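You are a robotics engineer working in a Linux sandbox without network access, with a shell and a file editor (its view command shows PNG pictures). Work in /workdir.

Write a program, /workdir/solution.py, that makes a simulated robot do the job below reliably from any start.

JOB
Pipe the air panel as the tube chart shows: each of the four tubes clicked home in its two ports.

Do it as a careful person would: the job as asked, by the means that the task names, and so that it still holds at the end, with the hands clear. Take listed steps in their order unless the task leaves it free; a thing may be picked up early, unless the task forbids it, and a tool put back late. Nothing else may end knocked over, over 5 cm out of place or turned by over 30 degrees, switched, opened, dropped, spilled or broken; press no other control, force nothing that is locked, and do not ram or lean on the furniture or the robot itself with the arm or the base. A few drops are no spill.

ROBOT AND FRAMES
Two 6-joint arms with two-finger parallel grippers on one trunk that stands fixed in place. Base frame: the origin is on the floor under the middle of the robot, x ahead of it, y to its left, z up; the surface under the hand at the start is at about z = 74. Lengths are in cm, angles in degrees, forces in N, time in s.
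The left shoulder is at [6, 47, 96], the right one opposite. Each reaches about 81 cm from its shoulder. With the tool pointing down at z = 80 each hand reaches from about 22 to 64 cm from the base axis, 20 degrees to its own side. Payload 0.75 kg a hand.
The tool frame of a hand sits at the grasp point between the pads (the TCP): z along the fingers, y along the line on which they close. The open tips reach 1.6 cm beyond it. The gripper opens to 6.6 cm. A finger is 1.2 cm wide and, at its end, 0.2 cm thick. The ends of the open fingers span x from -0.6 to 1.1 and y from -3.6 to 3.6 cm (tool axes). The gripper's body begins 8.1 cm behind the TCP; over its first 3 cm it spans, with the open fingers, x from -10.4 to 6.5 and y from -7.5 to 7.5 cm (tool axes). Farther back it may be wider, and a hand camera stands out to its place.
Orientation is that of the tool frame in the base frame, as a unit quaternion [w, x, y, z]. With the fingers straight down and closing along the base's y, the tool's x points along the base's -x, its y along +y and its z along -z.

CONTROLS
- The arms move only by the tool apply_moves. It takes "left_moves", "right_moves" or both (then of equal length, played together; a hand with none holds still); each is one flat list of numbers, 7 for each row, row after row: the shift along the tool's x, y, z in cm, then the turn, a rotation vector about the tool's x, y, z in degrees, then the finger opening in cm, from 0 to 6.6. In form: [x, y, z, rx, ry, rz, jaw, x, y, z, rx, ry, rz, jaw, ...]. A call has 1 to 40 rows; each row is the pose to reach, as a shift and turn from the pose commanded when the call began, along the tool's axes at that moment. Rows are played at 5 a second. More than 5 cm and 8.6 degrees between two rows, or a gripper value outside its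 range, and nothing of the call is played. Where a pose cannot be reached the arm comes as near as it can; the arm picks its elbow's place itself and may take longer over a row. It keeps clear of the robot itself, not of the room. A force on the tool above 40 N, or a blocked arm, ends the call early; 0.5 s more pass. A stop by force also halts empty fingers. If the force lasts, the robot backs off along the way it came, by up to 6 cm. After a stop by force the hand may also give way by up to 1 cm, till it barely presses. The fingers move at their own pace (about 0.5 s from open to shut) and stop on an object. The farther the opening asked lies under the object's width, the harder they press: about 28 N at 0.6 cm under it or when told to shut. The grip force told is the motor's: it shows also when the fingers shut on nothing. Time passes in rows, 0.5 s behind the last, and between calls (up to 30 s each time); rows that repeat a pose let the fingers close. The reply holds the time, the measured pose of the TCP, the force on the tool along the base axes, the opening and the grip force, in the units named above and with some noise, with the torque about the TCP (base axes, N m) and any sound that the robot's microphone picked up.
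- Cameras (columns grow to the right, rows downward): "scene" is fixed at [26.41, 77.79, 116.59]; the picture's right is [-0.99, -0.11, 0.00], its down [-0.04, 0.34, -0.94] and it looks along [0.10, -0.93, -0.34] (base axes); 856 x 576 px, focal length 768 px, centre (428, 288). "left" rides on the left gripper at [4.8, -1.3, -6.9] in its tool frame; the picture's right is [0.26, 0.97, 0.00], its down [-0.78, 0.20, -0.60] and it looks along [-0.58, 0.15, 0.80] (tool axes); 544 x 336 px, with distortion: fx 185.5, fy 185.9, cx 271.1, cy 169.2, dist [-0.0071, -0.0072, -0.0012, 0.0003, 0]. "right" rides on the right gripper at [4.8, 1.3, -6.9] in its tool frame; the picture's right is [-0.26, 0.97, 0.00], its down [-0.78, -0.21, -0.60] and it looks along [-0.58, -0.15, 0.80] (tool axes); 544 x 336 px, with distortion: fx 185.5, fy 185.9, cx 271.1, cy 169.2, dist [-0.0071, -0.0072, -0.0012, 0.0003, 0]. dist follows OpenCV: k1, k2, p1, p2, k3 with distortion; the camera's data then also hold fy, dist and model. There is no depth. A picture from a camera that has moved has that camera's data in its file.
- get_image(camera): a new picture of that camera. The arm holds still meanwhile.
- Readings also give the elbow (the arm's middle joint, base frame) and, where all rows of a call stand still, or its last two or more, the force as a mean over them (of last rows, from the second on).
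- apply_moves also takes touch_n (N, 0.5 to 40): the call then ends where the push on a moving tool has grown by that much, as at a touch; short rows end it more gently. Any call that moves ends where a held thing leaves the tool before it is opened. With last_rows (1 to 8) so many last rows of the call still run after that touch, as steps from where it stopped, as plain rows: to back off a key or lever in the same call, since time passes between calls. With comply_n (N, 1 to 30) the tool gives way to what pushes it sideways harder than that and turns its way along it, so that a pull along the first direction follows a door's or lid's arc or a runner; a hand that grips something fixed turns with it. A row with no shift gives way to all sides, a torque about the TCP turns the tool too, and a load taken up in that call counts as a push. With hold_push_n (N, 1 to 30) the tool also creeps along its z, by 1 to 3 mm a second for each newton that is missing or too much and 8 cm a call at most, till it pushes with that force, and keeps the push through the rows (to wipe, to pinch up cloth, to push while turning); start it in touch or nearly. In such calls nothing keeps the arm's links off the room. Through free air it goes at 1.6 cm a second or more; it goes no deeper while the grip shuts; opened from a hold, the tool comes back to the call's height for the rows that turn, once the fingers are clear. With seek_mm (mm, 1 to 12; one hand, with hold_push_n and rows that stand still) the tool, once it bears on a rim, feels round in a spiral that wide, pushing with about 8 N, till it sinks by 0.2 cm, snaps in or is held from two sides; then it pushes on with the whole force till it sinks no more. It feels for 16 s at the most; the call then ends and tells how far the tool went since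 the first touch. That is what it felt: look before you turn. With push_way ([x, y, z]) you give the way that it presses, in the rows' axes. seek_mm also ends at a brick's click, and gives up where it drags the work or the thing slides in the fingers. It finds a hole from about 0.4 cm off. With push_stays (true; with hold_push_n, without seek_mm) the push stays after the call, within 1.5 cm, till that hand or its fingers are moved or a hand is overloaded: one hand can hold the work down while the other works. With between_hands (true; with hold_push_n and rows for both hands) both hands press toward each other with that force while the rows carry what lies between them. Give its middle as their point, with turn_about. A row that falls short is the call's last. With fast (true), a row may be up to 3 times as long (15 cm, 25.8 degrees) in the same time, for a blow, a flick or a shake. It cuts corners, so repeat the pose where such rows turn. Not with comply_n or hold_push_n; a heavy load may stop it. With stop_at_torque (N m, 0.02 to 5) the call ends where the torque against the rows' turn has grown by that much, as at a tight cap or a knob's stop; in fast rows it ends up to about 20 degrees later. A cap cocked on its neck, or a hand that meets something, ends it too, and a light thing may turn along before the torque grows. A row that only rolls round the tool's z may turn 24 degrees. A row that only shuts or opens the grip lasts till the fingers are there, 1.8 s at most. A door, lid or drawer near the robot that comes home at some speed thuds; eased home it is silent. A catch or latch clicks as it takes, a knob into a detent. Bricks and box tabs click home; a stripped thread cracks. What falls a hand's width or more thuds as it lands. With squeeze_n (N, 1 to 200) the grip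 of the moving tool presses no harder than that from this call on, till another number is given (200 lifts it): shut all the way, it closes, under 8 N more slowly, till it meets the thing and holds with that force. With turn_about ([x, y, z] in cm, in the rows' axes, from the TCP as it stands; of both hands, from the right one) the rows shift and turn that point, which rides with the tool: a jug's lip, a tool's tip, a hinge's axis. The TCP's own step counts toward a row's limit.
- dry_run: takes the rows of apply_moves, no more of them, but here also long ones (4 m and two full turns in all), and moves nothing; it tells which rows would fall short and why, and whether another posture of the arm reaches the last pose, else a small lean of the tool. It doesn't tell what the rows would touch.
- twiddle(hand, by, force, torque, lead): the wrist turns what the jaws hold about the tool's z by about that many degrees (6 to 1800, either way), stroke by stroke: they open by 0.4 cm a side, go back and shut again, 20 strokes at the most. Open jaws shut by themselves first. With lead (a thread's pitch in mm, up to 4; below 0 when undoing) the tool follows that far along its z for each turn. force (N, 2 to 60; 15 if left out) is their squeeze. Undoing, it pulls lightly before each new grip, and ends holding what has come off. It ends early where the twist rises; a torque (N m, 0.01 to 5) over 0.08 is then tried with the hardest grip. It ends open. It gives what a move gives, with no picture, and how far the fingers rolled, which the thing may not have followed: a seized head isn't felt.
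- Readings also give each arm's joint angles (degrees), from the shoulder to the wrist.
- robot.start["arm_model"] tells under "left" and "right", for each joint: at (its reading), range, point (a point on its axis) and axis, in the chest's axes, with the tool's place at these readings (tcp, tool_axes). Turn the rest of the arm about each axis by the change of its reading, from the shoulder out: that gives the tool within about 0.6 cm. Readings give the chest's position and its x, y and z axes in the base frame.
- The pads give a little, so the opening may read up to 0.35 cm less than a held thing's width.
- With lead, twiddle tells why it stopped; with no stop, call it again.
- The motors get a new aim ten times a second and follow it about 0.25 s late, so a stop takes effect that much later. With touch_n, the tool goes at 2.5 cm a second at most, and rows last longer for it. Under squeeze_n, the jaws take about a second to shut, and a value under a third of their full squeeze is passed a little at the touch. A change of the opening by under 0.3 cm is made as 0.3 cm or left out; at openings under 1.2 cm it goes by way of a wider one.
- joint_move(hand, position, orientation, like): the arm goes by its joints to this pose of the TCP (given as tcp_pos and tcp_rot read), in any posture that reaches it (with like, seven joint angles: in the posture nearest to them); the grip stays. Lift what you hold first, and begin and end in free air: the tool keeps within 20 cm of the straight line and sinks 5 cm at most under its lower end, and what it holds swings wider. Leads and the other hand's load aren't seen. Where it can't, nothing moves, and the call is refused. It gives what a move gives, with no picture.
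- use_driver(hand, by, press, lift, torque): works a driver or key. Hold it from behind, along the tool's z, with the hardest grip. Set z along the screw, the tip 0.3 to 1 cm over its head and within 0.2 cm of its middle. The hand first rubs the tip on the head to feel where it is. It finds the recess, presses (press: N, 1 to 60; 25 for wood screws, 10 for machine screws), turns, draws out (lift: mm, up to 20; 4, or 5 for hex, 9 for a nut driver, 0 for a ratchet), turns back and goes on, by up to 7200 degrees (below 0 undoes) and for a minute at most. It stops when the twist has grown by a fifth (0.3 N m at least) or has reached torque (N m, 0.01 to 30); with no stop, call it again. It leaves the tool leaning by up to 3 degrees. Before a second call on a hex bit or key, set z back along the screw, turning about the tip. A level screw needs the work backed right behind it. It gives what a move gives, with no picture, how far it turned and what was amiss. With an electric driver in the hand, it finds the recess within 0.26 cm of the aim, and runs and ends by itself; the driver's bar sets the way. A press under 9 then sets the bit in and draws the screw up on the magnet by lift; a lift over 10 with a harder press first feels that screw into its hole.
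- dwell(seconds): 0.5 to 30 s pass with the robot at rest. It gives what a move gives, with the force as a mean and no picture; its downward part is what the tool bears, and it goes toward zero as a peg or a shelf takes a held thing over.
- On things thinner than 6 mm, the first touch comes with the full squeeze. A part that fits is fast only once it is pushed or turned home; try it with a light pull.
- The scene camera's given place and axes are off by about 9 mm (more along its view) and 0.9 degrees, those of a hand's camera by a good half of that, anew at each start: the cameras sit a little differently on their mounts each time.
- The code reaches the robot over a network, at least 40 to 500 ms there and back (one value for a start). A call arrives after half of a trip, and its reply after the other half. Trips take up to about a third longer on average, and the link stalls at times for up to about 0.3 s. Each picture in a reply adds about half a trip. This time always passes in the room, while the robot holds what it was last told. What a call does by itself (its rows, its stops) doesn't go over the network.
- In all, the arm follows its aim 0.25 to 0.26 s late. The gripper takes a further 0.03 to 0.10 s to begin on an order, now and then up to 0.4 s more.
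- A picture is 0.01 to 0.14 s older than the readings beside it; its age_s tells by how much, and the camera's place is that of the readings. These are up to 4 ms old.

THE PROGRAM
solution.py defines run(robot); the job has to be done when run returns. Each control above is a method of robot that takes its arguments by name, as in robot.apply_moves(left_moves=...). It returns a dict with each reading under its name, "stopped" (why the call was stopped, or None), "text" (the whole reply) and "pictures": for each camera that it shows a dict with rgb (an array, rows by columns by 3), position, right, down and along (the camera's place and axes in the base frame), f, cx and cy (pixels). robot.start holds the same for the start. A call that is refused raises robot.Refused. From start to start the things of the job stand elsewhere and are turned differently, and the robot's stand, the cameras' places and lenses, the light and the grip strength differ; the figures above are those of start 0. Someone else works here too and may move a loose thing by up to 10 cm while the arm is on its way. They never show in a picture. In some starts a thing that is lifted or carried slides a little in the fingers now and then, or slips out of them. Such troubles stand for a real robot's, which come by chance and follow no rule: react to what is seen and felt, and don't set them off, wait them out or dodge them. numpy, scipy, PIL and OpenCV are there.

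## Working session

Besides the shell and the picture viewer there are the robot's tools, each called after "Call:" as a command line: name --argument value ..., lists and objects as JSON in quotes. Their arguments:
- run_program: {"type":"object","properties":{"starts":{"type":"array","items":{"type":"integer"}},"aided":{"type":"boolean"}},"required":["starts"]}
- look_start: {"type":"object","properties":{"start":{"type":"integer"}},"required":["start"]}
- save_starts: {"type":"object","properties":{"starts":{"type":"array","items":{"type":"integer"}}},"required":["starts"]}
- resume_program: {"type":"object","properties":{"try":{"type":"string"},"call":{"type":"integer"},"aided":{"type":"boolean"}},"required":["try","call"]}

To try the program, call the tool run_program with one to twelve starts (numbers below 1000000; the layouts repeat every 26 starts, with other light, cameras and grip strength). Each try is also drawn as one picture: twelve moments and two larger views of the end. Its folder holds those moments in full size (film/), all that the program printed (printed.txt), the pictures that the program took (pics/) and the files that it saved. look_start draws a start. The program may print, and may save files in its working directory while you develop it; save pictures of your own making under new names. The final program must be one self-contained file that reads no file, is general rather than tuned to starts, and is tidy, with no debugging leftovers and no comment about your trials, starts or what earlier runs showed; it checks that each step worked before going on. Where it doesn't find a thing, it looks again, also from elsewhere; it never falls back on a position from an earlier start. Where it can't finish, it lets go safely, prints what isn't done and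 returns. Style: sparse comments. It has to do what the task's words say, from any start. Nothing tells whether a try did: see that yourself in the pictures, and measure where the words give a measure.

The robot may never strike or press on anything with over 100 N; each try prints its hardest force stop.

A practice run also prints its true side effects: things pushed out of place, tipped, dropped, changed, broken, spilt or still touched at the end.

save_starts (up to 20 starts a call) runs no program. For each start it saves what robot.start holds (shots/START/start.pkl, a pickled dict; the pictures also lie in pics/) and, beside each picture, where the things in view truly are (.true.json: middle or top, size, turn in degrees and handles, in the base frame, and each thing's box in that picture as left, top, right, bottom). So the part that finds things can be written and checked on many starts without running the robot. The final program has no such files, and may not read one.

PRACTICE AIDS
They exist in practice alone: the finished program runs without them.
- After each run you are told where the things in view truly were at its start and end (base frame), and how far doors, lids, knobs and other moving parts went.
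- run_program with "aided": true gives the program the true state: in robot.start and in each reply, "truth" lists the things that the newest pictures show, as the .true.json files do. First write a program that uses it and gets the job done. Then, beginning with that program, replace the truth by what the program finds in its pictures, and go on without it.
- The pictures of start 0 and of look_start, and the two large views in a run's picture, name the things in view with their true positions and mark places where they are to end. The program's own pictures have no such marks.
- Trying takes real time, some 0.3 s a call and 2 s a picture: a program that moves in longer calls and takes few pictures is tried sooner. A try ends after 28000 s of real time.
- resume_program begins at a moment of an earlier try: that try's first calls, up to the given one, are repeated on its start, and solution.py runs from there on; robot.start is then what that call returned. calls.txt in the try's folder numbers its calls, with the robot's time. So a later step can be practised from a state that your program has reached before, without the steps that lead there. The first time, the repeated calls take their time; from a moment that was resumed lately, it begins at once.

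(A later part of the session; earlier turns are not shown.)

View /workdir/v/s.png

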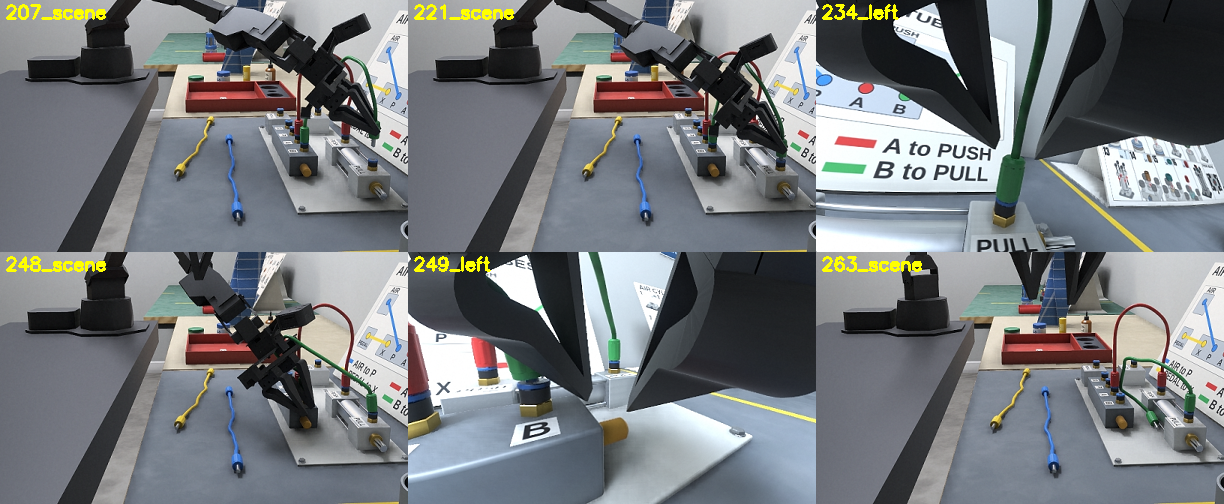

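```bash
cd /workdir && wc -l src/*.py && cat src/a_base.py src/e_arm.py
```

```text
   83 src/a_base.py
  130 src/b_view.py
  167 src/c_panel.py
   64 src/d_plug.py
  296 src/e_arm.py
  107 src/f_room.py
  144 src/g_find.py
  231 src/h_plan.py
  490 src/i_job.py
   40 src/x_log.py
 1752 total
"""Pipes the air panel: eight plugs, each picked up with a leaning hand, stood upright and clicked into its port."""
import collections
import contextlib
import copy
import itertools

import cv2
import numpy as np
from scipy import ndimage
from scipy.spatial import cKDTree
from scipy.spatial.transform import Rotation

UP = np.array([0.0, 0.0, 1.0])
TABLE = 74.0

CHART = {'red': ('A', 'PUSH'), 'green': ('B', 'PULL'), 'blue': ('P', 'AIR'), 'yellow': ('X', 'PEDAL')}

# A colour's tint is the least of these mixes of red, green and blue; between the two shares of the brightness it counts.
HUES = {'red': ([(1, -1, 0), (1, 0, -1)], 0.33, 0.5), 'green': ([(-1, 1, 0), (0, 1, -1)], 0.13, 0.27),
        'blue': ([(-0.7, -0.3, 1)], 0.27, 0.42), 'yellow': ([(-0.5, 1.5, -1), (1.5, -0.5, -1)], 0.25, 0.42)}

# The panel in its own frame: x to the back, y to the left, from the middle of the valve's ports.
PORTS = {'X': (0, 6.75), 'P': (0, 2.25), 'A': (0, -2.25), 'B': (0, -6.75),
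         'PEDAL': (0, 16.26), 'AIR': (8.41, 16.26), 'PUSH': (8.41, -2.76), 'PULL': (8.41, -15.76)}
PLATE = (-4.33, 12.21, -21.76, 20.27)
BLOCKS = [(-3.0, 1.8, -9.2, 9.2), (-3.0, 1.85, 13.85, 18.65), (5.5, 10.35, 13.85, 18.65), (5.5, 10.35, -17.95, -0.7)]
PLATE_TOP, BLOCK_TOP, NUT_TOP, COLLAR_FOOT, MOUTH = 74.3, 78.01, 78.5, 79.35, 79.62
COLLAR_R, BARREL_R, NUT_R = 0.705, 0.6, 0.7
LABEL_X, LABEL_HALF = (-2.71, -1.17), (0.84, 1.93)

# A plug, along its axis from the middle of its body.
BODY_R, BODY_HALF, STEM_R, TIP = 0.76, 1.3, 0.28, 2.7
HOME, TUBE_LENGTH = MOUTH + BODY_HALF, 29.0

# The fingers' openings, and how far their tips pass a plug's axis.
OPEN, GAPE, BITE = 6.6, 2.6, 0.75


class Trouble(Exception):
    """A step did not work."""


def unit(v):
    v = np.asarray(v, float)
    return v / np.maximum(np.linalg.norm(v, axis=-1, keepdims=True), 1e-12)


def rot(vec):
    return Rotation.from_rotvec(vec).as_matrix()


def rotvec(R):
    return Rotation.from_matrix(R).as_rotvec()


def heading(deg):
    return np.array([np.cos(np.radians(deg)), np.sin(np.radians(deg)), 0.0])


def angle(a, b):
    return np.degrees(np.arccos(np.clip(np.sum(unit(a) * unit(b), -1), -1, 1)))


def across(axis):
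    a = unit(np.cross(axis, np.eye(3)[np.argmin(np.abs(axis))]))
    return a, np.cross(axis, a)


def cylinder(start, end, radius, n=24):
    a, b = across(unit(end - start))
    t = np.linspace(0, 2 * np.pi, n, endpoint=False)[:, None]
    ring = radius * (a * np.cos(t) + b * np.sin(t))
    return np.vstack([start + ring, end + ring])


def tool_axes(azimuth, lean):
    """Fingers down with the tool's -x towards the azimuth, then raised towards it by the lean."""
    h, t = heading(azimuth), np.radians(lean)
    z = h * np.sin(t) - UP * np.cos(t)
    x = -h * np.cos(t) - UP * np.sin(t)
    return np.column_stack([x, np.cross(z, x), z])


def finger(opening, side):
    """Corners of a finger's outer part, in the tool frame."""
    y = opening / 2
    return np.array([[x, side * (y + d), 1.64] for x in (-0.16, 0.82) for d in (0, 0.18)]
                    + [[x, side * (y + d), -3.0] for x in (-1.81, 1.76) for d in (0.45, 2.18)])


def finger_root(opening, side):
    y = opening / 2
    return np.array([[x, side * (y + d), z] for x, z, ds in ((-1.8, -3, (0.45, 2.2)), (1.8, -3, (0.45, 2.2)), (-3.1, -6.5, (0.6, 3.3)),
                                                             (2.5, -4.4, (0.55, 2.9)), (2.9, -5.4, (0.6, 3.2)), (2.4, -6.5, (0.6, 3.3))) for d in ds])


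class Arm:
    """One arm: its kinematics, its moves, and where its tool truly is (p, R)."""
    JOINTS = [0, 1, 3, 4, 5, 6]
    STIFFNESS = np.array([150.0, 250, 235, 55, 80, 15])

    def __init__(self, robot, side):
        self.robot, self.side = robot, side
        start = robot.start
        model = start['arm_model'][side]
        self.sign = 1 if side == 'right' else -1
        points = np.array(model['point']) @ np.array(start['chest axes']) + start['chest position']
        self.shoulder = points[1]
        self.upper = np.linalg.norm(points[3] - points[1])
        self.fore = np.linalg.norm(points[5] - points[3])
        self.hand = np.linalg.norm(np.subtract(model['tcp'], model['point'][5]))
        arm = points[3] - points[1]
        self.kink = np.degrees(np.arctan2(arm @ heading(self.sign * model['at'][0]), arm[2])) - model['at'][1]
        self.limits = np.array(model['range'])[self.JOINTS]
        self.error = np.zeros(9)
        self.spread = np.diag(np.r_[np.radians([0.6, 0.8, 1.2, 2.5, 2.5, 3.0]), 0.6, 0.6, 0.6] ** 2)
        # Middle and half width of the band, in degrees, within which friction holds each of the three big joints.
        self.band = np.array([[0, 0.35], [-0.5, 0.8], [0.2, 0.45]])
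        self.band_spread = np.tile(np.diag([0.35, 0.12]) ** 2, (3, 1, 1))
        self.load, self.snapped, self.pops, self.held, self.aim_known = np.zeros(6), False, 0, None, True
        self.q = np.array(start[side + '_joint angles'])[self.JOINTS]
        self.read(start)
        self.aim, self.jaw = (self.read_p, self.read_R), OPEN
        self.mount = None

    def forward(self, q):
        """Tool place, tool axes, and the joints' points and axes."""
        s = self.sign
        a = np.radians(q * [s, 1, 1, s, 1, s])
        Y = np.eye(3)[1]
        R1 = rot(UP * a[0])
        elbow = self.shoulder + R1 @ rot(Y * (a[1] + np.radians(self.kink))) @ UP * self.upper
        R3 = R1 @ rot(Y * (a[1] + a[2]))
        wrist = elbow + R3[:, 2] * self.fore
        R4 = R3 @ rot(UP * a[3])
        R = R4 @ rot(Y * a[4]) @ rot(UP * a[5])
        points = np.array([self.shoulder, self.shoulder, elbow, wrist, wrist, wrist])
        axes = np.array([s * UP, R1[:, 1], R1[:, 1], s * R3[:, 2], R4[:, 1], s * R[:, 2]])
        return wrist + self.hand * R[:, 2], R, points, axes

    def inverse(self, p, R):
        """Joint angles with the wrist bent as at the start, or None out of reach."""
        d = p - self.hand * R[:, 2] - self.shoulder
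        span, u, f = np.linalg.norm(d), self.upper, self.fore
        if not 15 < span < u + f:
            return None
        turn = np.arctan2(d[1], d[0])
        slope = np.arctan2(np.hypot(d[0], d[1]), d[2])
        upper = slope - np.arccos((u * u + span * span - f * f) / (2 * u * span))
        fore = slope + np.arccos((f * f + span * span - u * u) / (2 * f * span))
        W = (rot(UP * turn) @ rot([0, fore, 0])).T @ R
        wrist = [np.arctan2(W[1, 2], W[0, 2]), np.arccos(np.clip(W[2, 2], -1, 1)), np.arctan2(W[2, 1], -W[2, 0])]
        q2 = np.degrees(upper) - self.kink
        s = self.sign
        return np.array([s * np.degrees(turn), q2, np.degrees(fore) - q2, *np.degrees(wrist) * [s, 1, s]])

    def slack(self, q):
        """Degrees to the nearest joint limit or to a straight elbow or wrist."""
        if q is None:
            return -90.0
        return min(np.min(q - self.limits[:, 0]), np.min(self.limits[:, 1] - q), (q[2] - self.kink - 10) / 2, q[4] - 10)

    def lever(self, q, point):
        """Shift and turn of a point on the tool for each part of the arm's error."""
        _, _, points, axes = self.forward(q)
        return np.block([[np.cross(axes, point - points).T, np.eye(3)], [axes.T, np.zeros((3, 3))]])

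    def read(self, reply):
        q = np.array(reply[self.side + '_joint angles'])[self.JOINTS]
        travel = np.abs(q - self.q)
        travel = np.minimum(travel + 0.3 * travel.max(), 50)
        self.spread += np.diag(np.r_[np.radians([0.04, 0.05, 0.06, 0.2, 0.2, 0.2]) ** 2 * (travel + 0.3), [2e-4 * travel.max()] * 3])
        self.band_spread[:, 0, 0] += 0.002 * (travel.max() + 1)
        heard = ' '.join(line for line in reply['text'].split('\n') if line.startswith('heard'))
        self.snapped |= 'snap' in heard
        self.pops += heard.count('pop')
        self.q = q
        self.read_p = np.array(reply[self.side + '_tcp_pos'], float)
        self.read_R = Rotation.from_quat(np.roll(reply[self.side + '_tcp_rot'], -1)).as_matrix()
        self.opening = reply[self.side + '_opening']
        self.force = np.array(reply[self.side + '_ft_force'])  # DEV
        self.settle()

    def settle(self):
        e = self.lever(self.q, self.read_p) @ self.error
        self.p, self.R = self.read_p + e[:3], rot(e[3:]) @ self.read_R

    def as_read(self, p, R):
        """The reading at which the tool truly has this pose."""
        q = self.inverse(p, R)
        e = self.lever(self.q if q is None else q, p) @ self.error
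        return p - e[:3], rot(-e[3:]) @ R

    def reach(self, p, R):
        return self.inverse(*self.as_read(p, R))

    def at(self, point):
        return self.p + self.R @ point

    def rows(self, poses):
        p0, R0 = self.aim
        rows = [np.r_[R0.T @ (p - p0), np.degrees(rotvec(R0.T @ R)), self.jaw] for p, R in poses]
        return {self.side + '_moves': np.concatenate(rows).tolist()}

    def can(self, poses):
        """Whether the robot finds these poses in reach and clear of itself."""
        try:
            return 'fall short' not in self.robot.dry_run(**self.rows(poses[::-1][::len(poses) // 40 + 1][::-1]))['text']
        except self.robot.Refused:
            return True

    def play(self, poses, load=np.zeros(6)):
        """Commands these poses, given as readings, row by row; the last one includes this load. Tells whether all were played."""
        poses = [pose for start, end in zip([self.aim] + poses, poses) for pose in line(start, end, 4.5) or [end]]
        for first in range(0, len(poses), 40):
            chunk = poses[first:first + 40]
            try:
                reply = self.robot.apply_moves(**self.rows(chunk))
            except self.robot.Refused as refusal:
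                raise Trouble(str(refusal))
            self.read(reply)
            if extra(reply): note('   ', extra(reply))  # DEV
            self.aim, self.load = chunk[-1], load
            why = reply['stopped'] or 'out of reach' * ('out of reach' in reply['text'])
            if why:
                self.aim, self.load = (self.read_p, self.read_R), np.zeros(6)
                # A tube that slides through loosely shut fingers stops a move, too.
                if 'left the tool' in why and self.held is None:
                    return False
                self.aim_known = False
                raise Trouble(why)
        return True

    def restate_aim(self):
        """After a move that fell short, tells the robot anew which pose it is to hold."""
        p, R = self.aim
        try:
            reply = self.robot.joint_move(hand=self.side, position=p.tolist(), like=np.insert(self.q, 2, 0).tolist(),
                                          orientation=np.roll(Rotation.from_matrix(R).as_quat(), 1).tolist())
        except self.robot.Refused:
            note('restate refused')
            return
        self.read(reply)
        note('restate', extra(reply), self.read_p - p)
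        self.aim_known = not reply['stopped']

    def drive(self, turn, load):
        """Turns the joints by these angles, making up for their friction, and then commands the load beyond."""
        q, now = self.inverse(self.read_p, self.read_R), self.inverse(*self.aim)
        if q is None or now is None:
            raise Trouble('out of reach')
        side = np.clip(np.where(np.abs(turn) > 0.06, turn, turn + load)[:3] / 0.06, -1, 1)
        edge = np.r_[q[:3] + self.band[:, 0] + side * self.band[:, 1], (now - self.load)[3:]]
        if self.slack(edge + turn + load) < -4:
            raise Trouble('out of reach')
        start = edge + self.load * load.any()
        n = 4 + int(max(np.abs(turn).max() / 2, np.abs(edge - now).max()))
        path = [now + t * (start - now) for t in (0.6, 0.9)]
        path += list(path[-1] + (1 - np.linspace(1, 0, n + 1)[1:, None] ** 2) * (start + turn - path[-1]))
        path += [path[-1] + t * (edge + load - start) for t in ((0.5, 0.85, 1, 1) if load.any() else (0,))]
        free = self.play([self.forward(joints)[:2] for joints in path], load) and not load.any()
        reached = self.inverse(self.read_p, self.read_R)
        for j in np.flatnonzero((np.abs(side) == 1) & (free and reached is not None)):
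            h, spread = np.array([1, side[j]]), self.band_spread[j]
            gain = spread @ h / (h @ spread @ h + 0.1 ** 2)
            self.band[j] += gain * np.clip(path[-1][j] - reached[j] - h @ self.band[j], -0.8, 0.8)
            self.band_spread[j] = spread - np.outer(gain, h @ spread)

    def steer(self, p, R):
        """A short move to a true pose."""
        q, goal = self.inverse(self.read_p, self.read_R), self.reach(p, R)
        if q is None or self.slack(goal) < -3:
            raise Trouble('out of reach')
        self.drive(goal - q, np.zeros(6))

    def creep(self, point, goal, press=0.0):
        """Takes a point of the tool to a goal close by with the big joints alone; it presses down there with this force."""
        lever = self.lever(self.q, self.at(point))[:3, :6]
        turn = np.r_[np.linalg.solve(lever[:, :3], goal - self.at(point)), 0, 0, 0]
        self.drive(np.degrees(turn), np.degrees(lever[2] * -0.01 * press / self.STIFFNESS))

    def grip(self, jaw, rows=2):
        self.jaw = jaw
        self.play([self.aim] * rows, self.load)

    def holds(self):
        """What the shut fingers are on, by their opening."""
        return None if self.jaw or not 0.2 < self.opening < 1.6 else 'plug' if self.opening > 1.1 else 'tube'

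    def release(self):
        """Eases off any push and opens the fingers."""
        self.held = None
        if self.load.any():
            self.creep(np.zeros(3), self.p, 1.0)
        self.grip(GAPE)

    def picture(self):
        """A view from the hand's camera, placed by the best knowledge of the arm."""
        return self.place(View(self.robot.get_image(camera=self.side)['pictures'][self.side]))

    def place(self, view):
        view.p, view.R = self.p + self.R @ self.mount[0], self.R @ self.mount[1]
        view.hidden = self.finger_mask(self.in_tool(view), (-1, 1))
        return view

    def finger_mask(self, local, sides):
        mask = np.zeros(local.light.shape, np.uint8)
        for side in sides:
            for corners in (finger(self.opening, side), finger_root(self.opening, side)):
                cv2.fillConvexPoly(mask, cv2.convexHull(np.round(local.project(corners) * 4).astype(np.int32)), 1, shift=2)
        return mask.astype(np.float32)

    def in_tool(self, view):
        local = copy.copy(view)
        local.p, local.R = self.R.T @ (view.p - self.p), self.R.T @ view.R
        return local

    def on_held(self, view):
        """A view in the tool frame, with what may hide a held plug masked."""
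        local = self.in_tool(view)
        local.hidden = self.finger_mask(local, (np.sign(local.p[1]),) if abs(local.p[1]) > 0.7 else ())
        return local

    def calibrate(self, view, rng):
        """Finds the camera's true place on the hand from the fingers' outlines, if the picture shows them well."""
        told = self.in_tool(view)
        fingers = [finger(self.opening, side) for side in (-1, 1)]
        X, n = (np.vstack(part) for part in zip(*(told.outline(corners, 6.0) for corners in fingers)))
        X, n = X[X[:, 2] > -2.4], n[X[:, 2] > -2.4]
        shade = cv2.GaussianBlur(np.log(view.rgb.max(2) + 20), (0, 0), 1.5)
        shifts = rng.normal(size=(12000, 3)) * 0.7
        px = told.pixel((X - told.p - shifts[:, None]) @ told.R)
        score = np.clip(sample(shade, px + 4 * n) - sample(shade, px - 4 * n), -0.5, 0.5).mean(1)
        fits = [self.fit_mount(told, fingers, np.r_[shift, 0, 0, 0]) for shift in shifts[np.argsort(-score)[:6]]]
        e, share = max(fits, key=lambda fit: fit[1])
        self.share = share, e, [f[1] for f in fits]  # DEV
        if share > 0.6:
            self.mount = told.p + e[:3], rot(e[3:]) @ told.R

    @staticmethod
    def fit_mount(told, fingers, e):
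        """The camera's error, refined from e, and the share of the fingers' outlines that then lies on edges."""
        prior = firmness(0.4, 0.35)
        for reach in (8, 5, 4, 3, 3):
            local, rows, offsets, count = told.moved(e), [], [], 0
            for corners in fingers:
                X, n = local.outline(corners, 3.0)
                X, n = X[X[:, 2] > -2.4], n[X[:, 2] > -2.4]
                offset, before, behind = find_edges(255 - told.light, local.project(X), n, reach)
                ok = (before > 160) & (255 - behind > 1.4 * (255 - before) + 10)
                g = local.slopes(X, n)
                rows.append(np.hstack([-g, np.cross(g, X - local.p)])[ok])
                offsets.append(offset[ok])
                count += len(X)
            A, d, step = np.vstack(rows), np.concatenate(offsets), np.zeros(6)
            for _ in range(5):
                w = 0.5 / (1 + ((d - A @ step) / (0.3 * reach)) ** 2) ** 2
                step = np.linalg.solve(A.T @ (A * w[:, None]) + prior, A.T @ (w * d) - prior @ e)
            e = e + step
        return e, np.sum(np.abs(d - A @ step) < 0.9) / count

    def register(self, view, panel, rng, searches=1):
        """Corrects the arm's error by the panel in the picture. Tells how many edge points bore that out."""
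        H = self.lever(self.q, view.p)
        cov = H @ self.spread @ H.T + np.linalg.inv(firmness(0.03, 0.1))
        e, info, good = max((panel.register(view, 1.5 * cov, rng) for _ in range(searches)), key=lambda fit: fit[2])
        self.good = good  # DEV
        if good < 30:
            return 0
        weight = np.linalg.inv(1.5 * cov)
        gain = 1.5 * self.spread @ H.T @ weight
        left = np.linalg.inv(info + weight)
        self.error = self.error + gain @ e
        self.spread = self.spread + gain @ (left / 1.5 - cov) @ gain.T
        self.settle()
        self.place(view)
        return good
```

```bash
cd /workdir && cat src/i_job.py
```

```text
FINGER_HEEL = np.array([0.82, 0, 1.64])
# Ahead, aside (cm) and push (N).
NUDGES = [(0, 0, 5), (-0.15, 0, 5), (0.15, 0, 5), (0, 0.1, 6), (0, -0.1, 6), (0, 0, 8)]
# Where the right hand looks from, the left one mirroring it: place, azimuth and lean.
SURVEYS = [(30, 16, 102, 0, 0), (34, 24, 100, 35, 0), (30, 17, 100, 0, 20), (49, 27, 99, 80, 0), (26, 22, 98, -20, 0), (44, 15, 104, 20, -10)]
LOOKOUTS = [(30, 17, 101, 0, 20), (34, 24, 101, 35, 0), (30, 14, 101, 10, 20), (26, 22, 101, -20, 10), (26, 30, 108, 20, 20), (30, 16, 102, 0, 0)]


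class Job:
    def __init__(self, robot):
        self.robot, self.rng = robot, np.random.default_rng(0)
        self.arms = [Arm(robot, side) for side in ('left', 'right')]
        self.panel, self.clicked, self.misled = None, set(), []
        self.presses, self.shifts = collections.Counter(), collections.Counter()

    def locate(self):
        """Finds the panel, from other places if need be. Returns the pictures that showed it."""
        pictures = self.robot.start['pictures']
        for x, y, z, azimuth, lean in LOOKOUTS:
            scene, *views = (View(pictures[name]) for name in ('scene', 'left', 'right'))
            if self.take_bearings(scene, views):
                self.planner = Planner(self.panel, self.arms, scene.p)
                return [scene.moved(self.scene_error), *views]
            for arm in self.arms:
                arm.play(route(arm, [(np.array([x, -y * arm.sign, z]), tool_axes(azimuth * arm.sign, lean))]))
            pictures = {name: self.robot.get_image(camera=name)['pictures'][name] for name in pictures}
        raise Trouble('the panel was not found')

    def take_bearings(self, scene, views):
        """Finds the panel, and the errors of the cameras and of the arms. Tells whether the pictures sufficed."""
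        for arm, view in zip(self.arms, views):
            arm.calibrate(view, self.rng)
        if not all(arm.mount for arm in self.arms):
            return False
        views = [arm.place(view) for arm, view in zip(self.arms, views)]
        self.panel, self.scene_error = find_panel(scene, [scene, *views], self.rng)
        shifts = []
        for arm, view in zip(self.arms, views):
            probe = copy.copy(arm)
            probe.spread = arm.spread + np.diag([0] * 6 + [2, 2, 0])
            if not self.panel or probe.register(view, self.panel, self.rng, 6) < 60:
                return False
            shifts.append((probe.p - arm.p) * [1, 1, 0])
        self.panel.origin -= np.mean(shifts, 0)
        self.scene_error[:3] -= np.mean(shifts, 0)
        for arm, view in zip(self.arms, views):
            arm.register(arm.place(view), self.panel, self.rng, 8)
            note('init', arm.side, arm.good, arm.p - arm.read_p, arm.share[0])
        note('panel', self.panel.origin, np.degrees(self.panel.R[1, 0]), self.scene_error, self.panel.good, *shifts)
        return True

    def scene(self):
        return View(self.robot.get_image(camera='scene')['pictures']['scene']).moved(self.scene_error)

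    def look(self, arm):
        view = arm.picture()
        p = arm.p  # DEV
        arm.register(view, self.panel, self.rng)
        note('  look', arm.side, arm.good, arm.p - p)
        return view

    def travel(self, arm, arrivals, heights, tubes):
        """Goes by the safest of several paths: up, away from the panel, across, and through one of these lists of stops."""
        paths, shifts = [], [np.zeros(3)]
        if arm.p[2] < 95:
            shifts += [np.array([min(self.panel.origin[0] - 17 - arm.p[0], -3), 0, 0]), -9 * unit(arm.R[:, 2] * [1, 1, 0])]
        for height, shift, stops in itertools.product(heights, shifts, arrivals):
            low, high = (arm.p + UP * max(z - arm.p[2], 0) for z in (85.5, height))
            over = stops[0][0] + UP * max(height - stops[0][0][2], 0)
            poses = route(arm, [(low, arm.R), (low + shift, arm.R), (high + shift, arm.R), (over, stops[0][1]), *stops])
            if poses:
                paths.append((self.planner.path_cost(arm, poses, tubes), poses))
        paths.sort(key=lambda path: path[0])
        if not paths:
            raise Trouble('out of reach')
        note('  path', np.array([path[0] for path in paths[:6]]), len(paths[0][1]))
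        arm.play(next((poses for cost, poses in paths if cost < paths[0][0] + 10 and arm.can(poses)), paths[0][1]))

    def aside(self, arm):
        return np.array([26.0, -36 * arm.sign, 112]), tool_axes(20 * arm.sign, 0)

    def overlook(self, variant):
        """Takes both hands up over the bench, open."""
        x, y, z, azimuth, lean = SURVEYS[variant % len(SURVEYS)]
        for arm in sorted(self.arms, key=lambda a: a.p[2]):
            pose = np.array([x, 0.5 * self.panel.origin[1] - y * arm.sign, z]), tool_axes(azimuth * arm.sign, lean)
            for _ in range(3):
                try:
                    self.travel(arm, [[pose]], (94, 99), self.planner.tubes())
                    if arm.jaw < OPEN:
                        arm.grip(OPEN, 1)
                    break
                except Trouble:
                    note('!!!! trouble overlook', sys.exc_info()[1])
                    self.withdraw(arm)
            if not arm.aim_known:
                arm.restate_aim()

    def survey(self, variant):
        self.overlook(variant)
        return [self.scene()] + [self.look(arm) for arm in self.arms]

    def missed(self, port, views):
        """Whether more pictures show the port bare than with its plug."""
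        colour = self.panel.filled[port]
        X = np.array([self.panel.seated(port, colour).at(t) for t in np.linspace(-0.9, 0.7, 6)])
        shares = [{c: sample(view.share(c), view.project(X)).mean() for c in CHART} for view in views if view.shows(X).all()]
        note('  seat', port, np.array([s[colour] for s in shares]), np.array([sum(s.values()) for s in shares]))
        return sum(sum(s.values()) < 0.3 for s in shares) > sum(s[colour] > 0.7 for s in shares)

    def inspect(self, views):
        """Checks that the plugs still stand in their ports; from more sides if one is missed or was heard to pop out."""
        filled = self.panel.filled
        if any(arm.pops for arm in self.arms) or any(self.missed(port, views) for port in filled):
            views = self.survey(1)[1:] + self.survey(2) + views[1:]
            lost = [port for port in filled if self.missed(port, views)]
            for port in lost:
                note('!!!! trouble gone', port)
                del filled[port]
            heights = {port: self.panel.seated(port, colour).fitted(views, firmness([0.15, 0.15, 0.5], 4), (4, 3, 2, 2)).c[2]
                       for port, colour in filled.items()}
            doubts = max(sum(arm.pops for arm in self.arms) - len(lost), 0)
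            self.clicked -= {*lost, *sorted(heights, key=heights.get, reverse=True)[:doubts]}
            note('  heights', heights, doubts)
            for arm in self.arms:
                arm.pops = 0
        return views

    def loose_plugs(self, views):
        """The plugs of each unfinished tube that are in no port. One that stands in its port counts as put there."""
        loose = {}
        for colour in CHART:
            plugs = find_plugs(self.panel, views, colour, self.rng, self.misled) if self.panel.ports(colour, False) else []
            for plug, port in itertools.product(list(plugs), self.panel.ports(colour, False)):
                if np.linalg.norm(plug.c - self.panel.port(port, HOME + 0.3)) < 1.0 and plug.a[2] < -0.8:
                    self.panel.filled[port] = colour
                    plugs.remove(plug)
            if self.panel.ports(colour, False):
                loose[colour] = plugs[:len(self.panel.ports(colour, False))]
                note('found', colour, *[(p.c, p.a, round(p.cover, 2)) for p in loose[colour]])
        return loose

    def priorities(self, views, loose):
        """For each tube, how long piping it and shifting it should wait.

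        A begun tube goes first, then one that lies across the panel, then those whose ports lie behind the others.
        A tube that another lies on waits till that one is off."""
        whole = [colour for colour in loose if not self.panel.ports(colour, True)]
        pipe = {colour: (colour in whole) * (20 * (whole != list(loose)) + 15 * any(c in loose for c in GOES_BEFORE[colour])) for colour in loose}
        shift = {colour: wait + 3 * self.shifts[colour] for colour, wait in pipe.items()}
        for colour in whole:
            if self.shifts[colour] < 3 and (len(loose[colour]) < 2 or any(self.panel.local(p.c)[0] > PLATE[0] + 1 for p in loose[colour])):
                pipe[colour], shift[colour] = pipe[colour] + 25, 20 * (whole != list(loose)) - 10
        votes = covers(self.panel, views)
        pairs = [(a, b) for (a, b), n in votes.items() if {a, b} <= set(whole) and n >= votes[b, a] and self.shifts[b] < 3]
        for under, over in pairs * 2:
            shift[over] = min(shift[over], shift[under])
        for under in {under for under, _ in pairs}:
            pipe[under], shift[under] = pipe[under] + 25, shift[under] + 25
        note('prio', pipe, shift, dict(votes))
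        return pipe, shift

    def choose(self, views, loose):
        """The best next thing to do with one of the loose plugs."""
        self.planner.update(views, loose)
        pipe, shift = self.priorities(views, loose)
        options = [(pipe[c], self.planner.direct, c) for c in loose] + [(shift[c] + 3, self.planner.relays, c) for c in loose]
        plans = []
        for wait, ways, colour in sorted(options, key=lambda option: option[0]):
            if all(plan.cost > wait + (5 if ways == self.planner.relays else 1) for plan in plans):
                plans += [plan._replace(cost=plan.cost + wait) for plan in ways(loose[colour])]
        for plan in sorted(plans, key=lambda plan: plan.cost)[:30]:
            p, R = grip_pose(plan.plug.moved(-plan.back), plan.slant, plan.side, BITE)
            if plan.arm.can(route(plan.arm, [(p + [-0.7, 0, 6], R), (p - [0.7, 0, 0], R)]) or [plan.arm.aim]):
                return plan
        return None

    def pick(self, plan):
        """Takes a plug by its body, or by its tube, and lifts it."""
        _, arm, plug, slant, side, _, back = plan
        bite, way = self.planner.bite(plug.moved(-back), slant, side, 1.3 if back else BITE), approach(slant)
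        p, R = grip_pose(plug.moved(-back), slant, side, bite)
        arm.jaw = 4.0
        self.travel(arm, [[(p - 5.5 * R @ way, R)]], (93, 99), self.planner.tubes(plug.colour, plug.moved(-back)))
        for spread in (1.3, 0.6, 0.6, 0.6, 0.6):
            plug = find_again(plug, self.look(arm), self.rng, spread)
            if plug is None:
                self.misled.append(plan.plug)
                raise Trouble('the plug is not where it was')
            p, R = grip_pose(plug.moved(-back), slant, side, bite)
            off = R.T @ (p - arm.p) - 2.2 * way
            note('  plug', plug.c, plug.a, plug.cover, 'off', off, np.degrees(rotvec(R @ arm.R.T)))
            if np.linalg.norm(off) < 0.8 and np.linalg.norm(rotvec(R @ arm.R.T)) < 0.1:
                break
            if not self.planner.allows(arm, p + max(plan.plug.c[2] - plug.c[2], 0) * UP, R):
                raise Trouble('the plug cannot be taken this way')
            arm.jaw = GAPE
            arm.steer(p - 2.2 * R @ way, R)
        else:
            raise Trouble('the hand did not settle at the plug')
        point, goal, way = grip_point(slant, bite), plug.at(-back), R @ way
        if abs(off[1]) > 0.2:
            arm.creep(point, goal - 1.9 * way)
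        arm.steer(p - 0.5 * way, R)
        note('  down', arm.at(point) - goal)
        if (goal - arm.at(point)) @ way > 1.1:
            raise Trouble('something is in the way of the fingers')
        if bite < BITE:
            arm.creep(point, goal + 0.05 * UP, 2.0)
        else:
            arm.creep(point, goal)
        note('  down', arm.at(point) - goal, arm.force)
        arm.grip(0)
        note('  grip', arm.opening)
        if arm.holds() != ('tube' if back else 'plug'):
            raise Trouble('the fingers missed the plug')
        arm.held = Plug(plug.colour, arm.R.T @ (plug.c - arm.p) * [1, 0, 1], arm.R.T @ plug.a * [1, 0, 1])
        arm.steer(arm.p - way + 2 * UP, arm.R)
        if not back:
            self.check_hold(arm, [self.look(arm)], False)

    def check_hold(self, arm, views, steady=True):
        """Brings the knowledge of how the plug lies in the hand up to date; steady, it has hardly moved since the last look."""
        if arm.holds() != 'plug':
            arm.held = arm.held.moved(2)
            raise Trouble('the plug left the fingers')
        held, views = arm.held, [arm.on_held(view) for view in views]
        wide, reaches = firmness([0.5, 0.05, 0.5], [2, 10, 2]), (9, 6, 4, 3, 2, 2)
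        free = held.fitted(views[:1], wide, reaches)
        if free.cover < 0.55:
            slid = [Plug(held.colour, held.at(along), rot([0, turn, 0]) @ held.a).fitted(views[:1], wide, reaches)
                    for along in (-1, 0, 1) for turn in (-0.45, 0, 0.45)]
            free = max([free] + slid, key=lambda f: f.cover + 0.15 * (f is free))
        if free.cover < 0.22:
            raise Trouble('the plug is not well held')
        # The hand's own camera tells little of how far off the plug is and how it slants.
        shift, turn, surprise = (0.1, 3.5, 25) if steady else (0.25, 5, 10)
        sight = unit(free.c - views[0].p)
        starts = (held, Plug(held.colour, free.c - (free.c - held.c) @ sight * sight, held.a), free)
        fits = [start.fitted(views, firmness([shift, 0.05, shift], [1.5, turn, 1.5]), (4, 3, 2, 2, 2), (0.15, 1.5)[:len(views)]) for start in starts]
        arm.held = fit = max(fits, key=lambda f: f.agreed[0] + 1.5 * sum(f.agreed[1:])
                             - min(((f.c - held.c) @ sight / shift) ** 2 + ((f.slant() - held.slant()) / turn) ** 2, surprise))
        fit.spread = 0.1 if sum(fit.agreed[1:]) >= 14 else 0.2
        note('  held', fit.c, fit.slant(), fit.agreed, 'free', free.c, free.slant(), free.cover, arm.opening)
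        dev_truth(self, arm, arm.held)  # DEV

    @staticmethod
    def check_grip(held):
        """Whether the plug lies in the fingers well enough to be put in a port."""
        slide = held.c - grip_point(held.slant(), BITE)
        along, bite = slide @ held.a, BITE + slide @ np.cross(np.eye(3)[1], held.a)
        if not (36 < held.slant() < 84 and -0.7 < along < 0.9 and bite > 0.3 - held.spread):
            note('  along', along, 'bite', bite)
            raise Trouble('the plug has slid in the fingers')

    def hoist(self, arm):
        """Lifts a loose tube by its held plug till it hangs free."""
        x, y, z = arm.R @ arm.held.a
        way = unit([x + abs(z) / 2, y, 0])
        for back in (1, 0.6, 0.3, 0, -0.4):
            poses = route(arm, [(np.r_[(arm.p - back * b * way)[:2], z], arm.R) for b, z in ((3, 88), (10, 99), (15, HANG))])
            if poses and arm.can(poses):
                note('  hoist', back)
                arm.play(poses)
                break
        if arm.holds() == 'plug':
            with contextlib.suppress(Trouble):
                self.check_hold(arm, [self.look(arm)], False)

    def lay(self, arm):
        """Lays the held plug on the table, and a loose tube straight behind it."""
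        if not self.panel.ports(arm.held.colour, True):
            self.hoist(arm)
        stops = self.planner.rest(arm, arm.held, arm.p)[1]
        if stops is None:
            raise Trouble('there is no place to lay the plug')
        p, R = stops[-1][0] - 2.3 * UP, stops[-1][1]
        note('lay', p, R @ arm.held.a)
        self.planner.used.append(p)
        self.travel(arm, [stops], (max(stops[0][0][2], 85), 90)[:1 + (len(stops) == 1)], self.planner.tubes(arm.held.colour))
        self.look(arm)
        arm.steer(p, R)
        arm.release()
        self.withdraw(arm)

    def insert(self, arm, port):
        """Feels the held plug's stem into the port, as far as it goes without force."""
        self.check_grip(arm.held)
        azimuth = self.planner.place(arm, arm.held, port, trail(arm.R @ arm.held.a))[1]
        note('insert', port, azimuth)
        if azimuth is None:
            raise Trouble('the port cannot be reached with this grip')
        mouth, tries, turns = self.panel.port(port), [], 0
        p, R = upright_pose(arm.held, azimuth, mouth + 2.5 * UP)
        gates = [[(p - back * heading(azimuth) + rise * UP, R), (p + 1.5 * UP, R), (p, R)] for back, rise in ((7, 2.5), (13, 3.5))]
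        self.travel(arm, gates, (85, 91), self.planner.tubes(arm.held.colour))
        while len(tries) < 8 and turns < 9:
            self.check_hold(arm, [self.look(arm), self.scene()], turns + len(tries) > 0)
            held, tip = arm.held, arm.held.at(TIP)
            tilt = angle(arm.R @ held.a, -UP)
            note('  tip', arm.at(tip) - mouth, 'tilt', tilt)
            self.check_grip(held)
            if not self.planner.allows(arm, *upright_pose(held, azimuth, mouth - UP), port):
                raise Trouble('the port cannot be reached with this grip')
            if arm.at(tip)[2] > MOUTH + 1.9 or tilt > 3 + 0.5 * turns:
                arm.steer(*upright_pose(held, azimuth, mouth + 1.1 * UP))
                turns += 1
                continue
            spot = next_spot(tries, azimuth, held.spread)
            note('  spot', spot @ heading(azimuth), spot @ heading(azimuth + 90))
            self.peck(arm, tip, mouth + spot, azimuth)
            off = arm.at(tip) - mouth
            tries.append((off, -1.05 < off[2] < -0.1))
            if -1.2 < off[2] < -0.55:
                self.check_hold(arm, [self.look(arm), self.scene()])
                tip = arm.held.at(TIP)
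                off = arm.at(tip) - mouth
                note('  in', off, angle(arm.R @ arm.held.a, -UP))
                if off[2] < -0.55 and np.linalg.norm(off[:2]) < (0.55 if off[2] > -1 else 0.3):
                    return
            arm.creep(tip, np.r_[arm.at(tip)[:2], MOUTH + 0.6])
        raise Trouble('the stem did not go in')

    def peck(self, arm, tip, spot, azimuth):
        """Lowers the stem's tip on a spot and nudges it about under a light push, for as long as it sinks."""
        for near in (0.06, 0.07, 0.09, 0.12):
            off = arm.at(tip) - spot
            if np.linalg.norm(off[:2]) < near and 0.05 < off[2] < 0.55:
                break
            arm.creep(tip, spot + (0.3 + 0.3 * min(np.linalg.norm(off[:2]), 1)) * UP)
            note('    at', arm.at(tip) - spot)
        arm.creep(tip, spot - 0.05 * UP, 2.5)
        centre, k = arm.at(tip), 0
        note('   peck', centre - spot, arm.force)
        for _ in range(12):
            depth = MOUTH - centre[2]
            if depth > 0.88 or k >= (2 if depth > 0.66 else 3 if depth < 0.03 else len(NUDGES)):
                break
            ahead, aside, force = NUDGES[k]
            arm.creep(tip, centre + ahead * heading(azimuth) + aside * heading(azimuth + 90) - 0.15 * (depth > 0.2) * UP, force)
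            note('    in', arm.at(tip) - spot, arm.force, k)
            centre, k = (arm.at(tip), 0) if arm.at(tip)[2] < centre[2] - 0.1 else (centre, k + 1)

    def standing(self, arm, port, colour):
        """The plug in the port as the hand's camera shows it between the open fingers, or None."""
        view, home = self.look(arm), self.panel.seated(port, colour)
        fits = [Plug(colour, home.at(-rise), -UP).fitted([view], firmness([0.2, 0.2, 0.6], 6)) for rise in (0, 0.6)]
        fit = max(fits, key=lambda f: f.cover)
        note('  stands', fit.c - home.c, fit.a, fit.cover)
        return fit if fit.cover > 0.3 and np.linalg.norm((fit.at(TIP) - home.c)[:2]) < 0.6 else None

    def click(self, arm, port, colour, fresh):
        """Shuts the fingers loosely round the tube and presses on the plug's shoulder till it snaps home."""
        self.presses[port] += 1
        goal = self.panel.port(port, HOME + BODY_HALF + 0.4) + 0.08 * unit(arm.R[:, 2] * [1, 1, 0])
        for attempt in range(4):
            arm.steer(goal + 0.9 * UP - arm.R @ FINGER_HEEL, arm.R)
            plug = self.standing(arm, port, colour)
            if plug is None:
                raise Trouble('the plug does not stand in the port')
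            self.panel.filled[port] = colour
            if (attempt or not fresh) and plug.c[2] < HOME + 0.25:
                self.clicked.add(port)
                return
            shoulder = np.r_[goal[:2], max(plug.c[2], HOME + 0.3) + BODY_HALF]
            for _ in range(4):
                off = shoulder + 0.55 * UP - arm.at(FINGER_HEEL)
                note('  heel', off)
                if np.linalg.norm(off[:2]) < 0.13 and off[2] < 0.25:
                    break
                arm.creep(FINGER_HEEL, shoulder + 0.55 * UP)
            arm.grip(0.55, 3)
            arm.creep(FINGER_HEEL, shoulder, 3.0)
            for force in (10, 17, 22, 26, 29):
                if arm.snapped or arm.at(FINGER_HEEL)[2] < goal[2] - 1.2:
                    break
                arm.creep(FINGER_HEEL, np.r_[goal[:2], arm.at(FINGER_HEEL)[2]], force)
                note('  press', force, arm.at(FINGER_HEEL) - goal, arm.force, arm.opening)
            arm.creep(FINGER_HEEL, arm.at(FINGER_HEEL) + 0.3 * UP)
            arm.grip(GAPE)
            if arm.snapped:
                self.standing(arm, port, colour)  # DEV
                self.clicked.add(port)
                return
        raise Trouble('the plug did not click')

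    def press_again(self, port):
        """Goes back to a plug that stands in its port but is not known to be home."""
        colour = self.panel.filled[port]
        held = in_grip(colour, SLANTS[0])
        (_, azimuth), arm = min(((self.planner.place(arm, held, port), arm) for arm in self.arms), key=lambda way: way[0][0])
        note('==== again', port, arm.side, azimuth)
        if azimuth is None:
            self.presses[port] += 1
            return
        self.make_room(arm)
        p, R = upright_pose(held, azimuth, self.panel.port(port) + 1.5 * UP)
        arm.jaw, arm.snapped = GAPE, False
        self.travel(arm, [[(p - 12 * heading(azimuth) + 3 * UP, R), (p - 4 * heading(azimuth), R)]], (93, 99), self.planner.tubes())
        self.look(arm)
        self.click(arm, port, colour, False)
        self.withdraw(arm)

    def make_room(self, arm):
        other = self.arms[arm is self.arms[0]]
        self.travel(other, [[self.aside(other)]], (99,), self.planner.tubes())

    def withdraw(self, arm):
        """Draws the open fingers off whatever they stand round."""
        back = -arm.R @ approach(SLANTS[0])
        with noted('withdraw'):
            arm.play(route(arm, [(arm.p + 4 * back + UP, arm.R), (arm.p + 7 * back + 3 * UP, arm.R)])
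                     or route(arm, [(arm.p + 3 * back + UP, arm.R)]) or route(arm, [(arm.p + 4 * UP, arm.R)]))

    def carry_out(self, plan):
        arm, colour = plan.arm, plan.plug.colour
        note('==== pipe', arm.side, colour, plan.plug.c, plan.slant, plan.side, plan.port, plan.cost, plan.back)
        self.make_room(arm)
        self.pick(plan)
        if plan.port is None:
            self.shifts[colour] += 1
            self.lay(arm)
            return
        arm.snapped = False
        self.insert(arm, plan.port)
        arm.release()
        self.click(arm, plan.port, colour, True)
        self.withdraw(arm)

    def recover(self):
        """Lays down what a hand holds, and frees the fingers."""
        for arm in self.arms:
            if arm.held and arm.holds():
                with noted('recover lay'):
                    self.lay(arm)
            if arm.p[2] < 95 or arm.jaw < GAPE:
                with noted('recover release'):
                    arm.release()
            if arm.p[2] < 95:
                self.withdraw(arm)

    def attempt(self, plan, port):
        """Carries out a plan, or presses the plug in this port again. Returns new pictures of the bench."""
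        try:
            if plan:
                self.carry_out(plan)
            else:
                self.press_again(port)
            return self.survey(0)
        except Trouble as trouble:
            note('!!!! trouble', trouble)
            print(f'{plan.plug.colour if plan else self.panel.filled[port]} tube: {trouble}')
        if plan:
            self.planner.failures.append(plan)
        else:
            self.presses[port] += 1
        self.recover()
        return self.survey(0) + self.survey(1 + len(self.planner.failures) % 2)[1:]

    def work(self):
        views, looks = self.locate(), 0
        for _ in range(90):
            if self.robot.t > CAP: break  # DEV
            views = self.inspect(views)
            loose = self.loose_plugs(views)
            unsure = [port for port in self.panel.filled if port not in self.clicked and self.presses[port] < 4]
            if unsure:
                views, looks = self.attempt(None, unsure[0]), 0
                continue
            plan = self.choose(views, loose)
            if not loose or plan is None and looks >= 2 * len(SURVEYS):
                return
            unseen = any(len(plugs) < len(self.panel.ports(colour, False)) for colour, plugs in loose.items())
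            if plan is None or looks < (len(SURVEYS) - 1 if plan.cost > 20 else 2 if plan.cost > 15 or unseen else 0):
                looks += 1
                views = self.survey(looks) + views[1:5]
            else:
                views, looks = self.attempt(plan, None), 0


def run(robot):
    job = Job(robot)
    try:
        job.work()
    except Exception as error:
        note(traceback.format_exc())
        print('Stopped:', error)
        job.recover()
    undone = [f'the {colour} plug in {port}' for colour, ports in CHART.items() for port in ports if port not in job.clicked]
    print('Not done: ' + ', '.join(undone) if undone else 'All four tubes are clicked home.')
```

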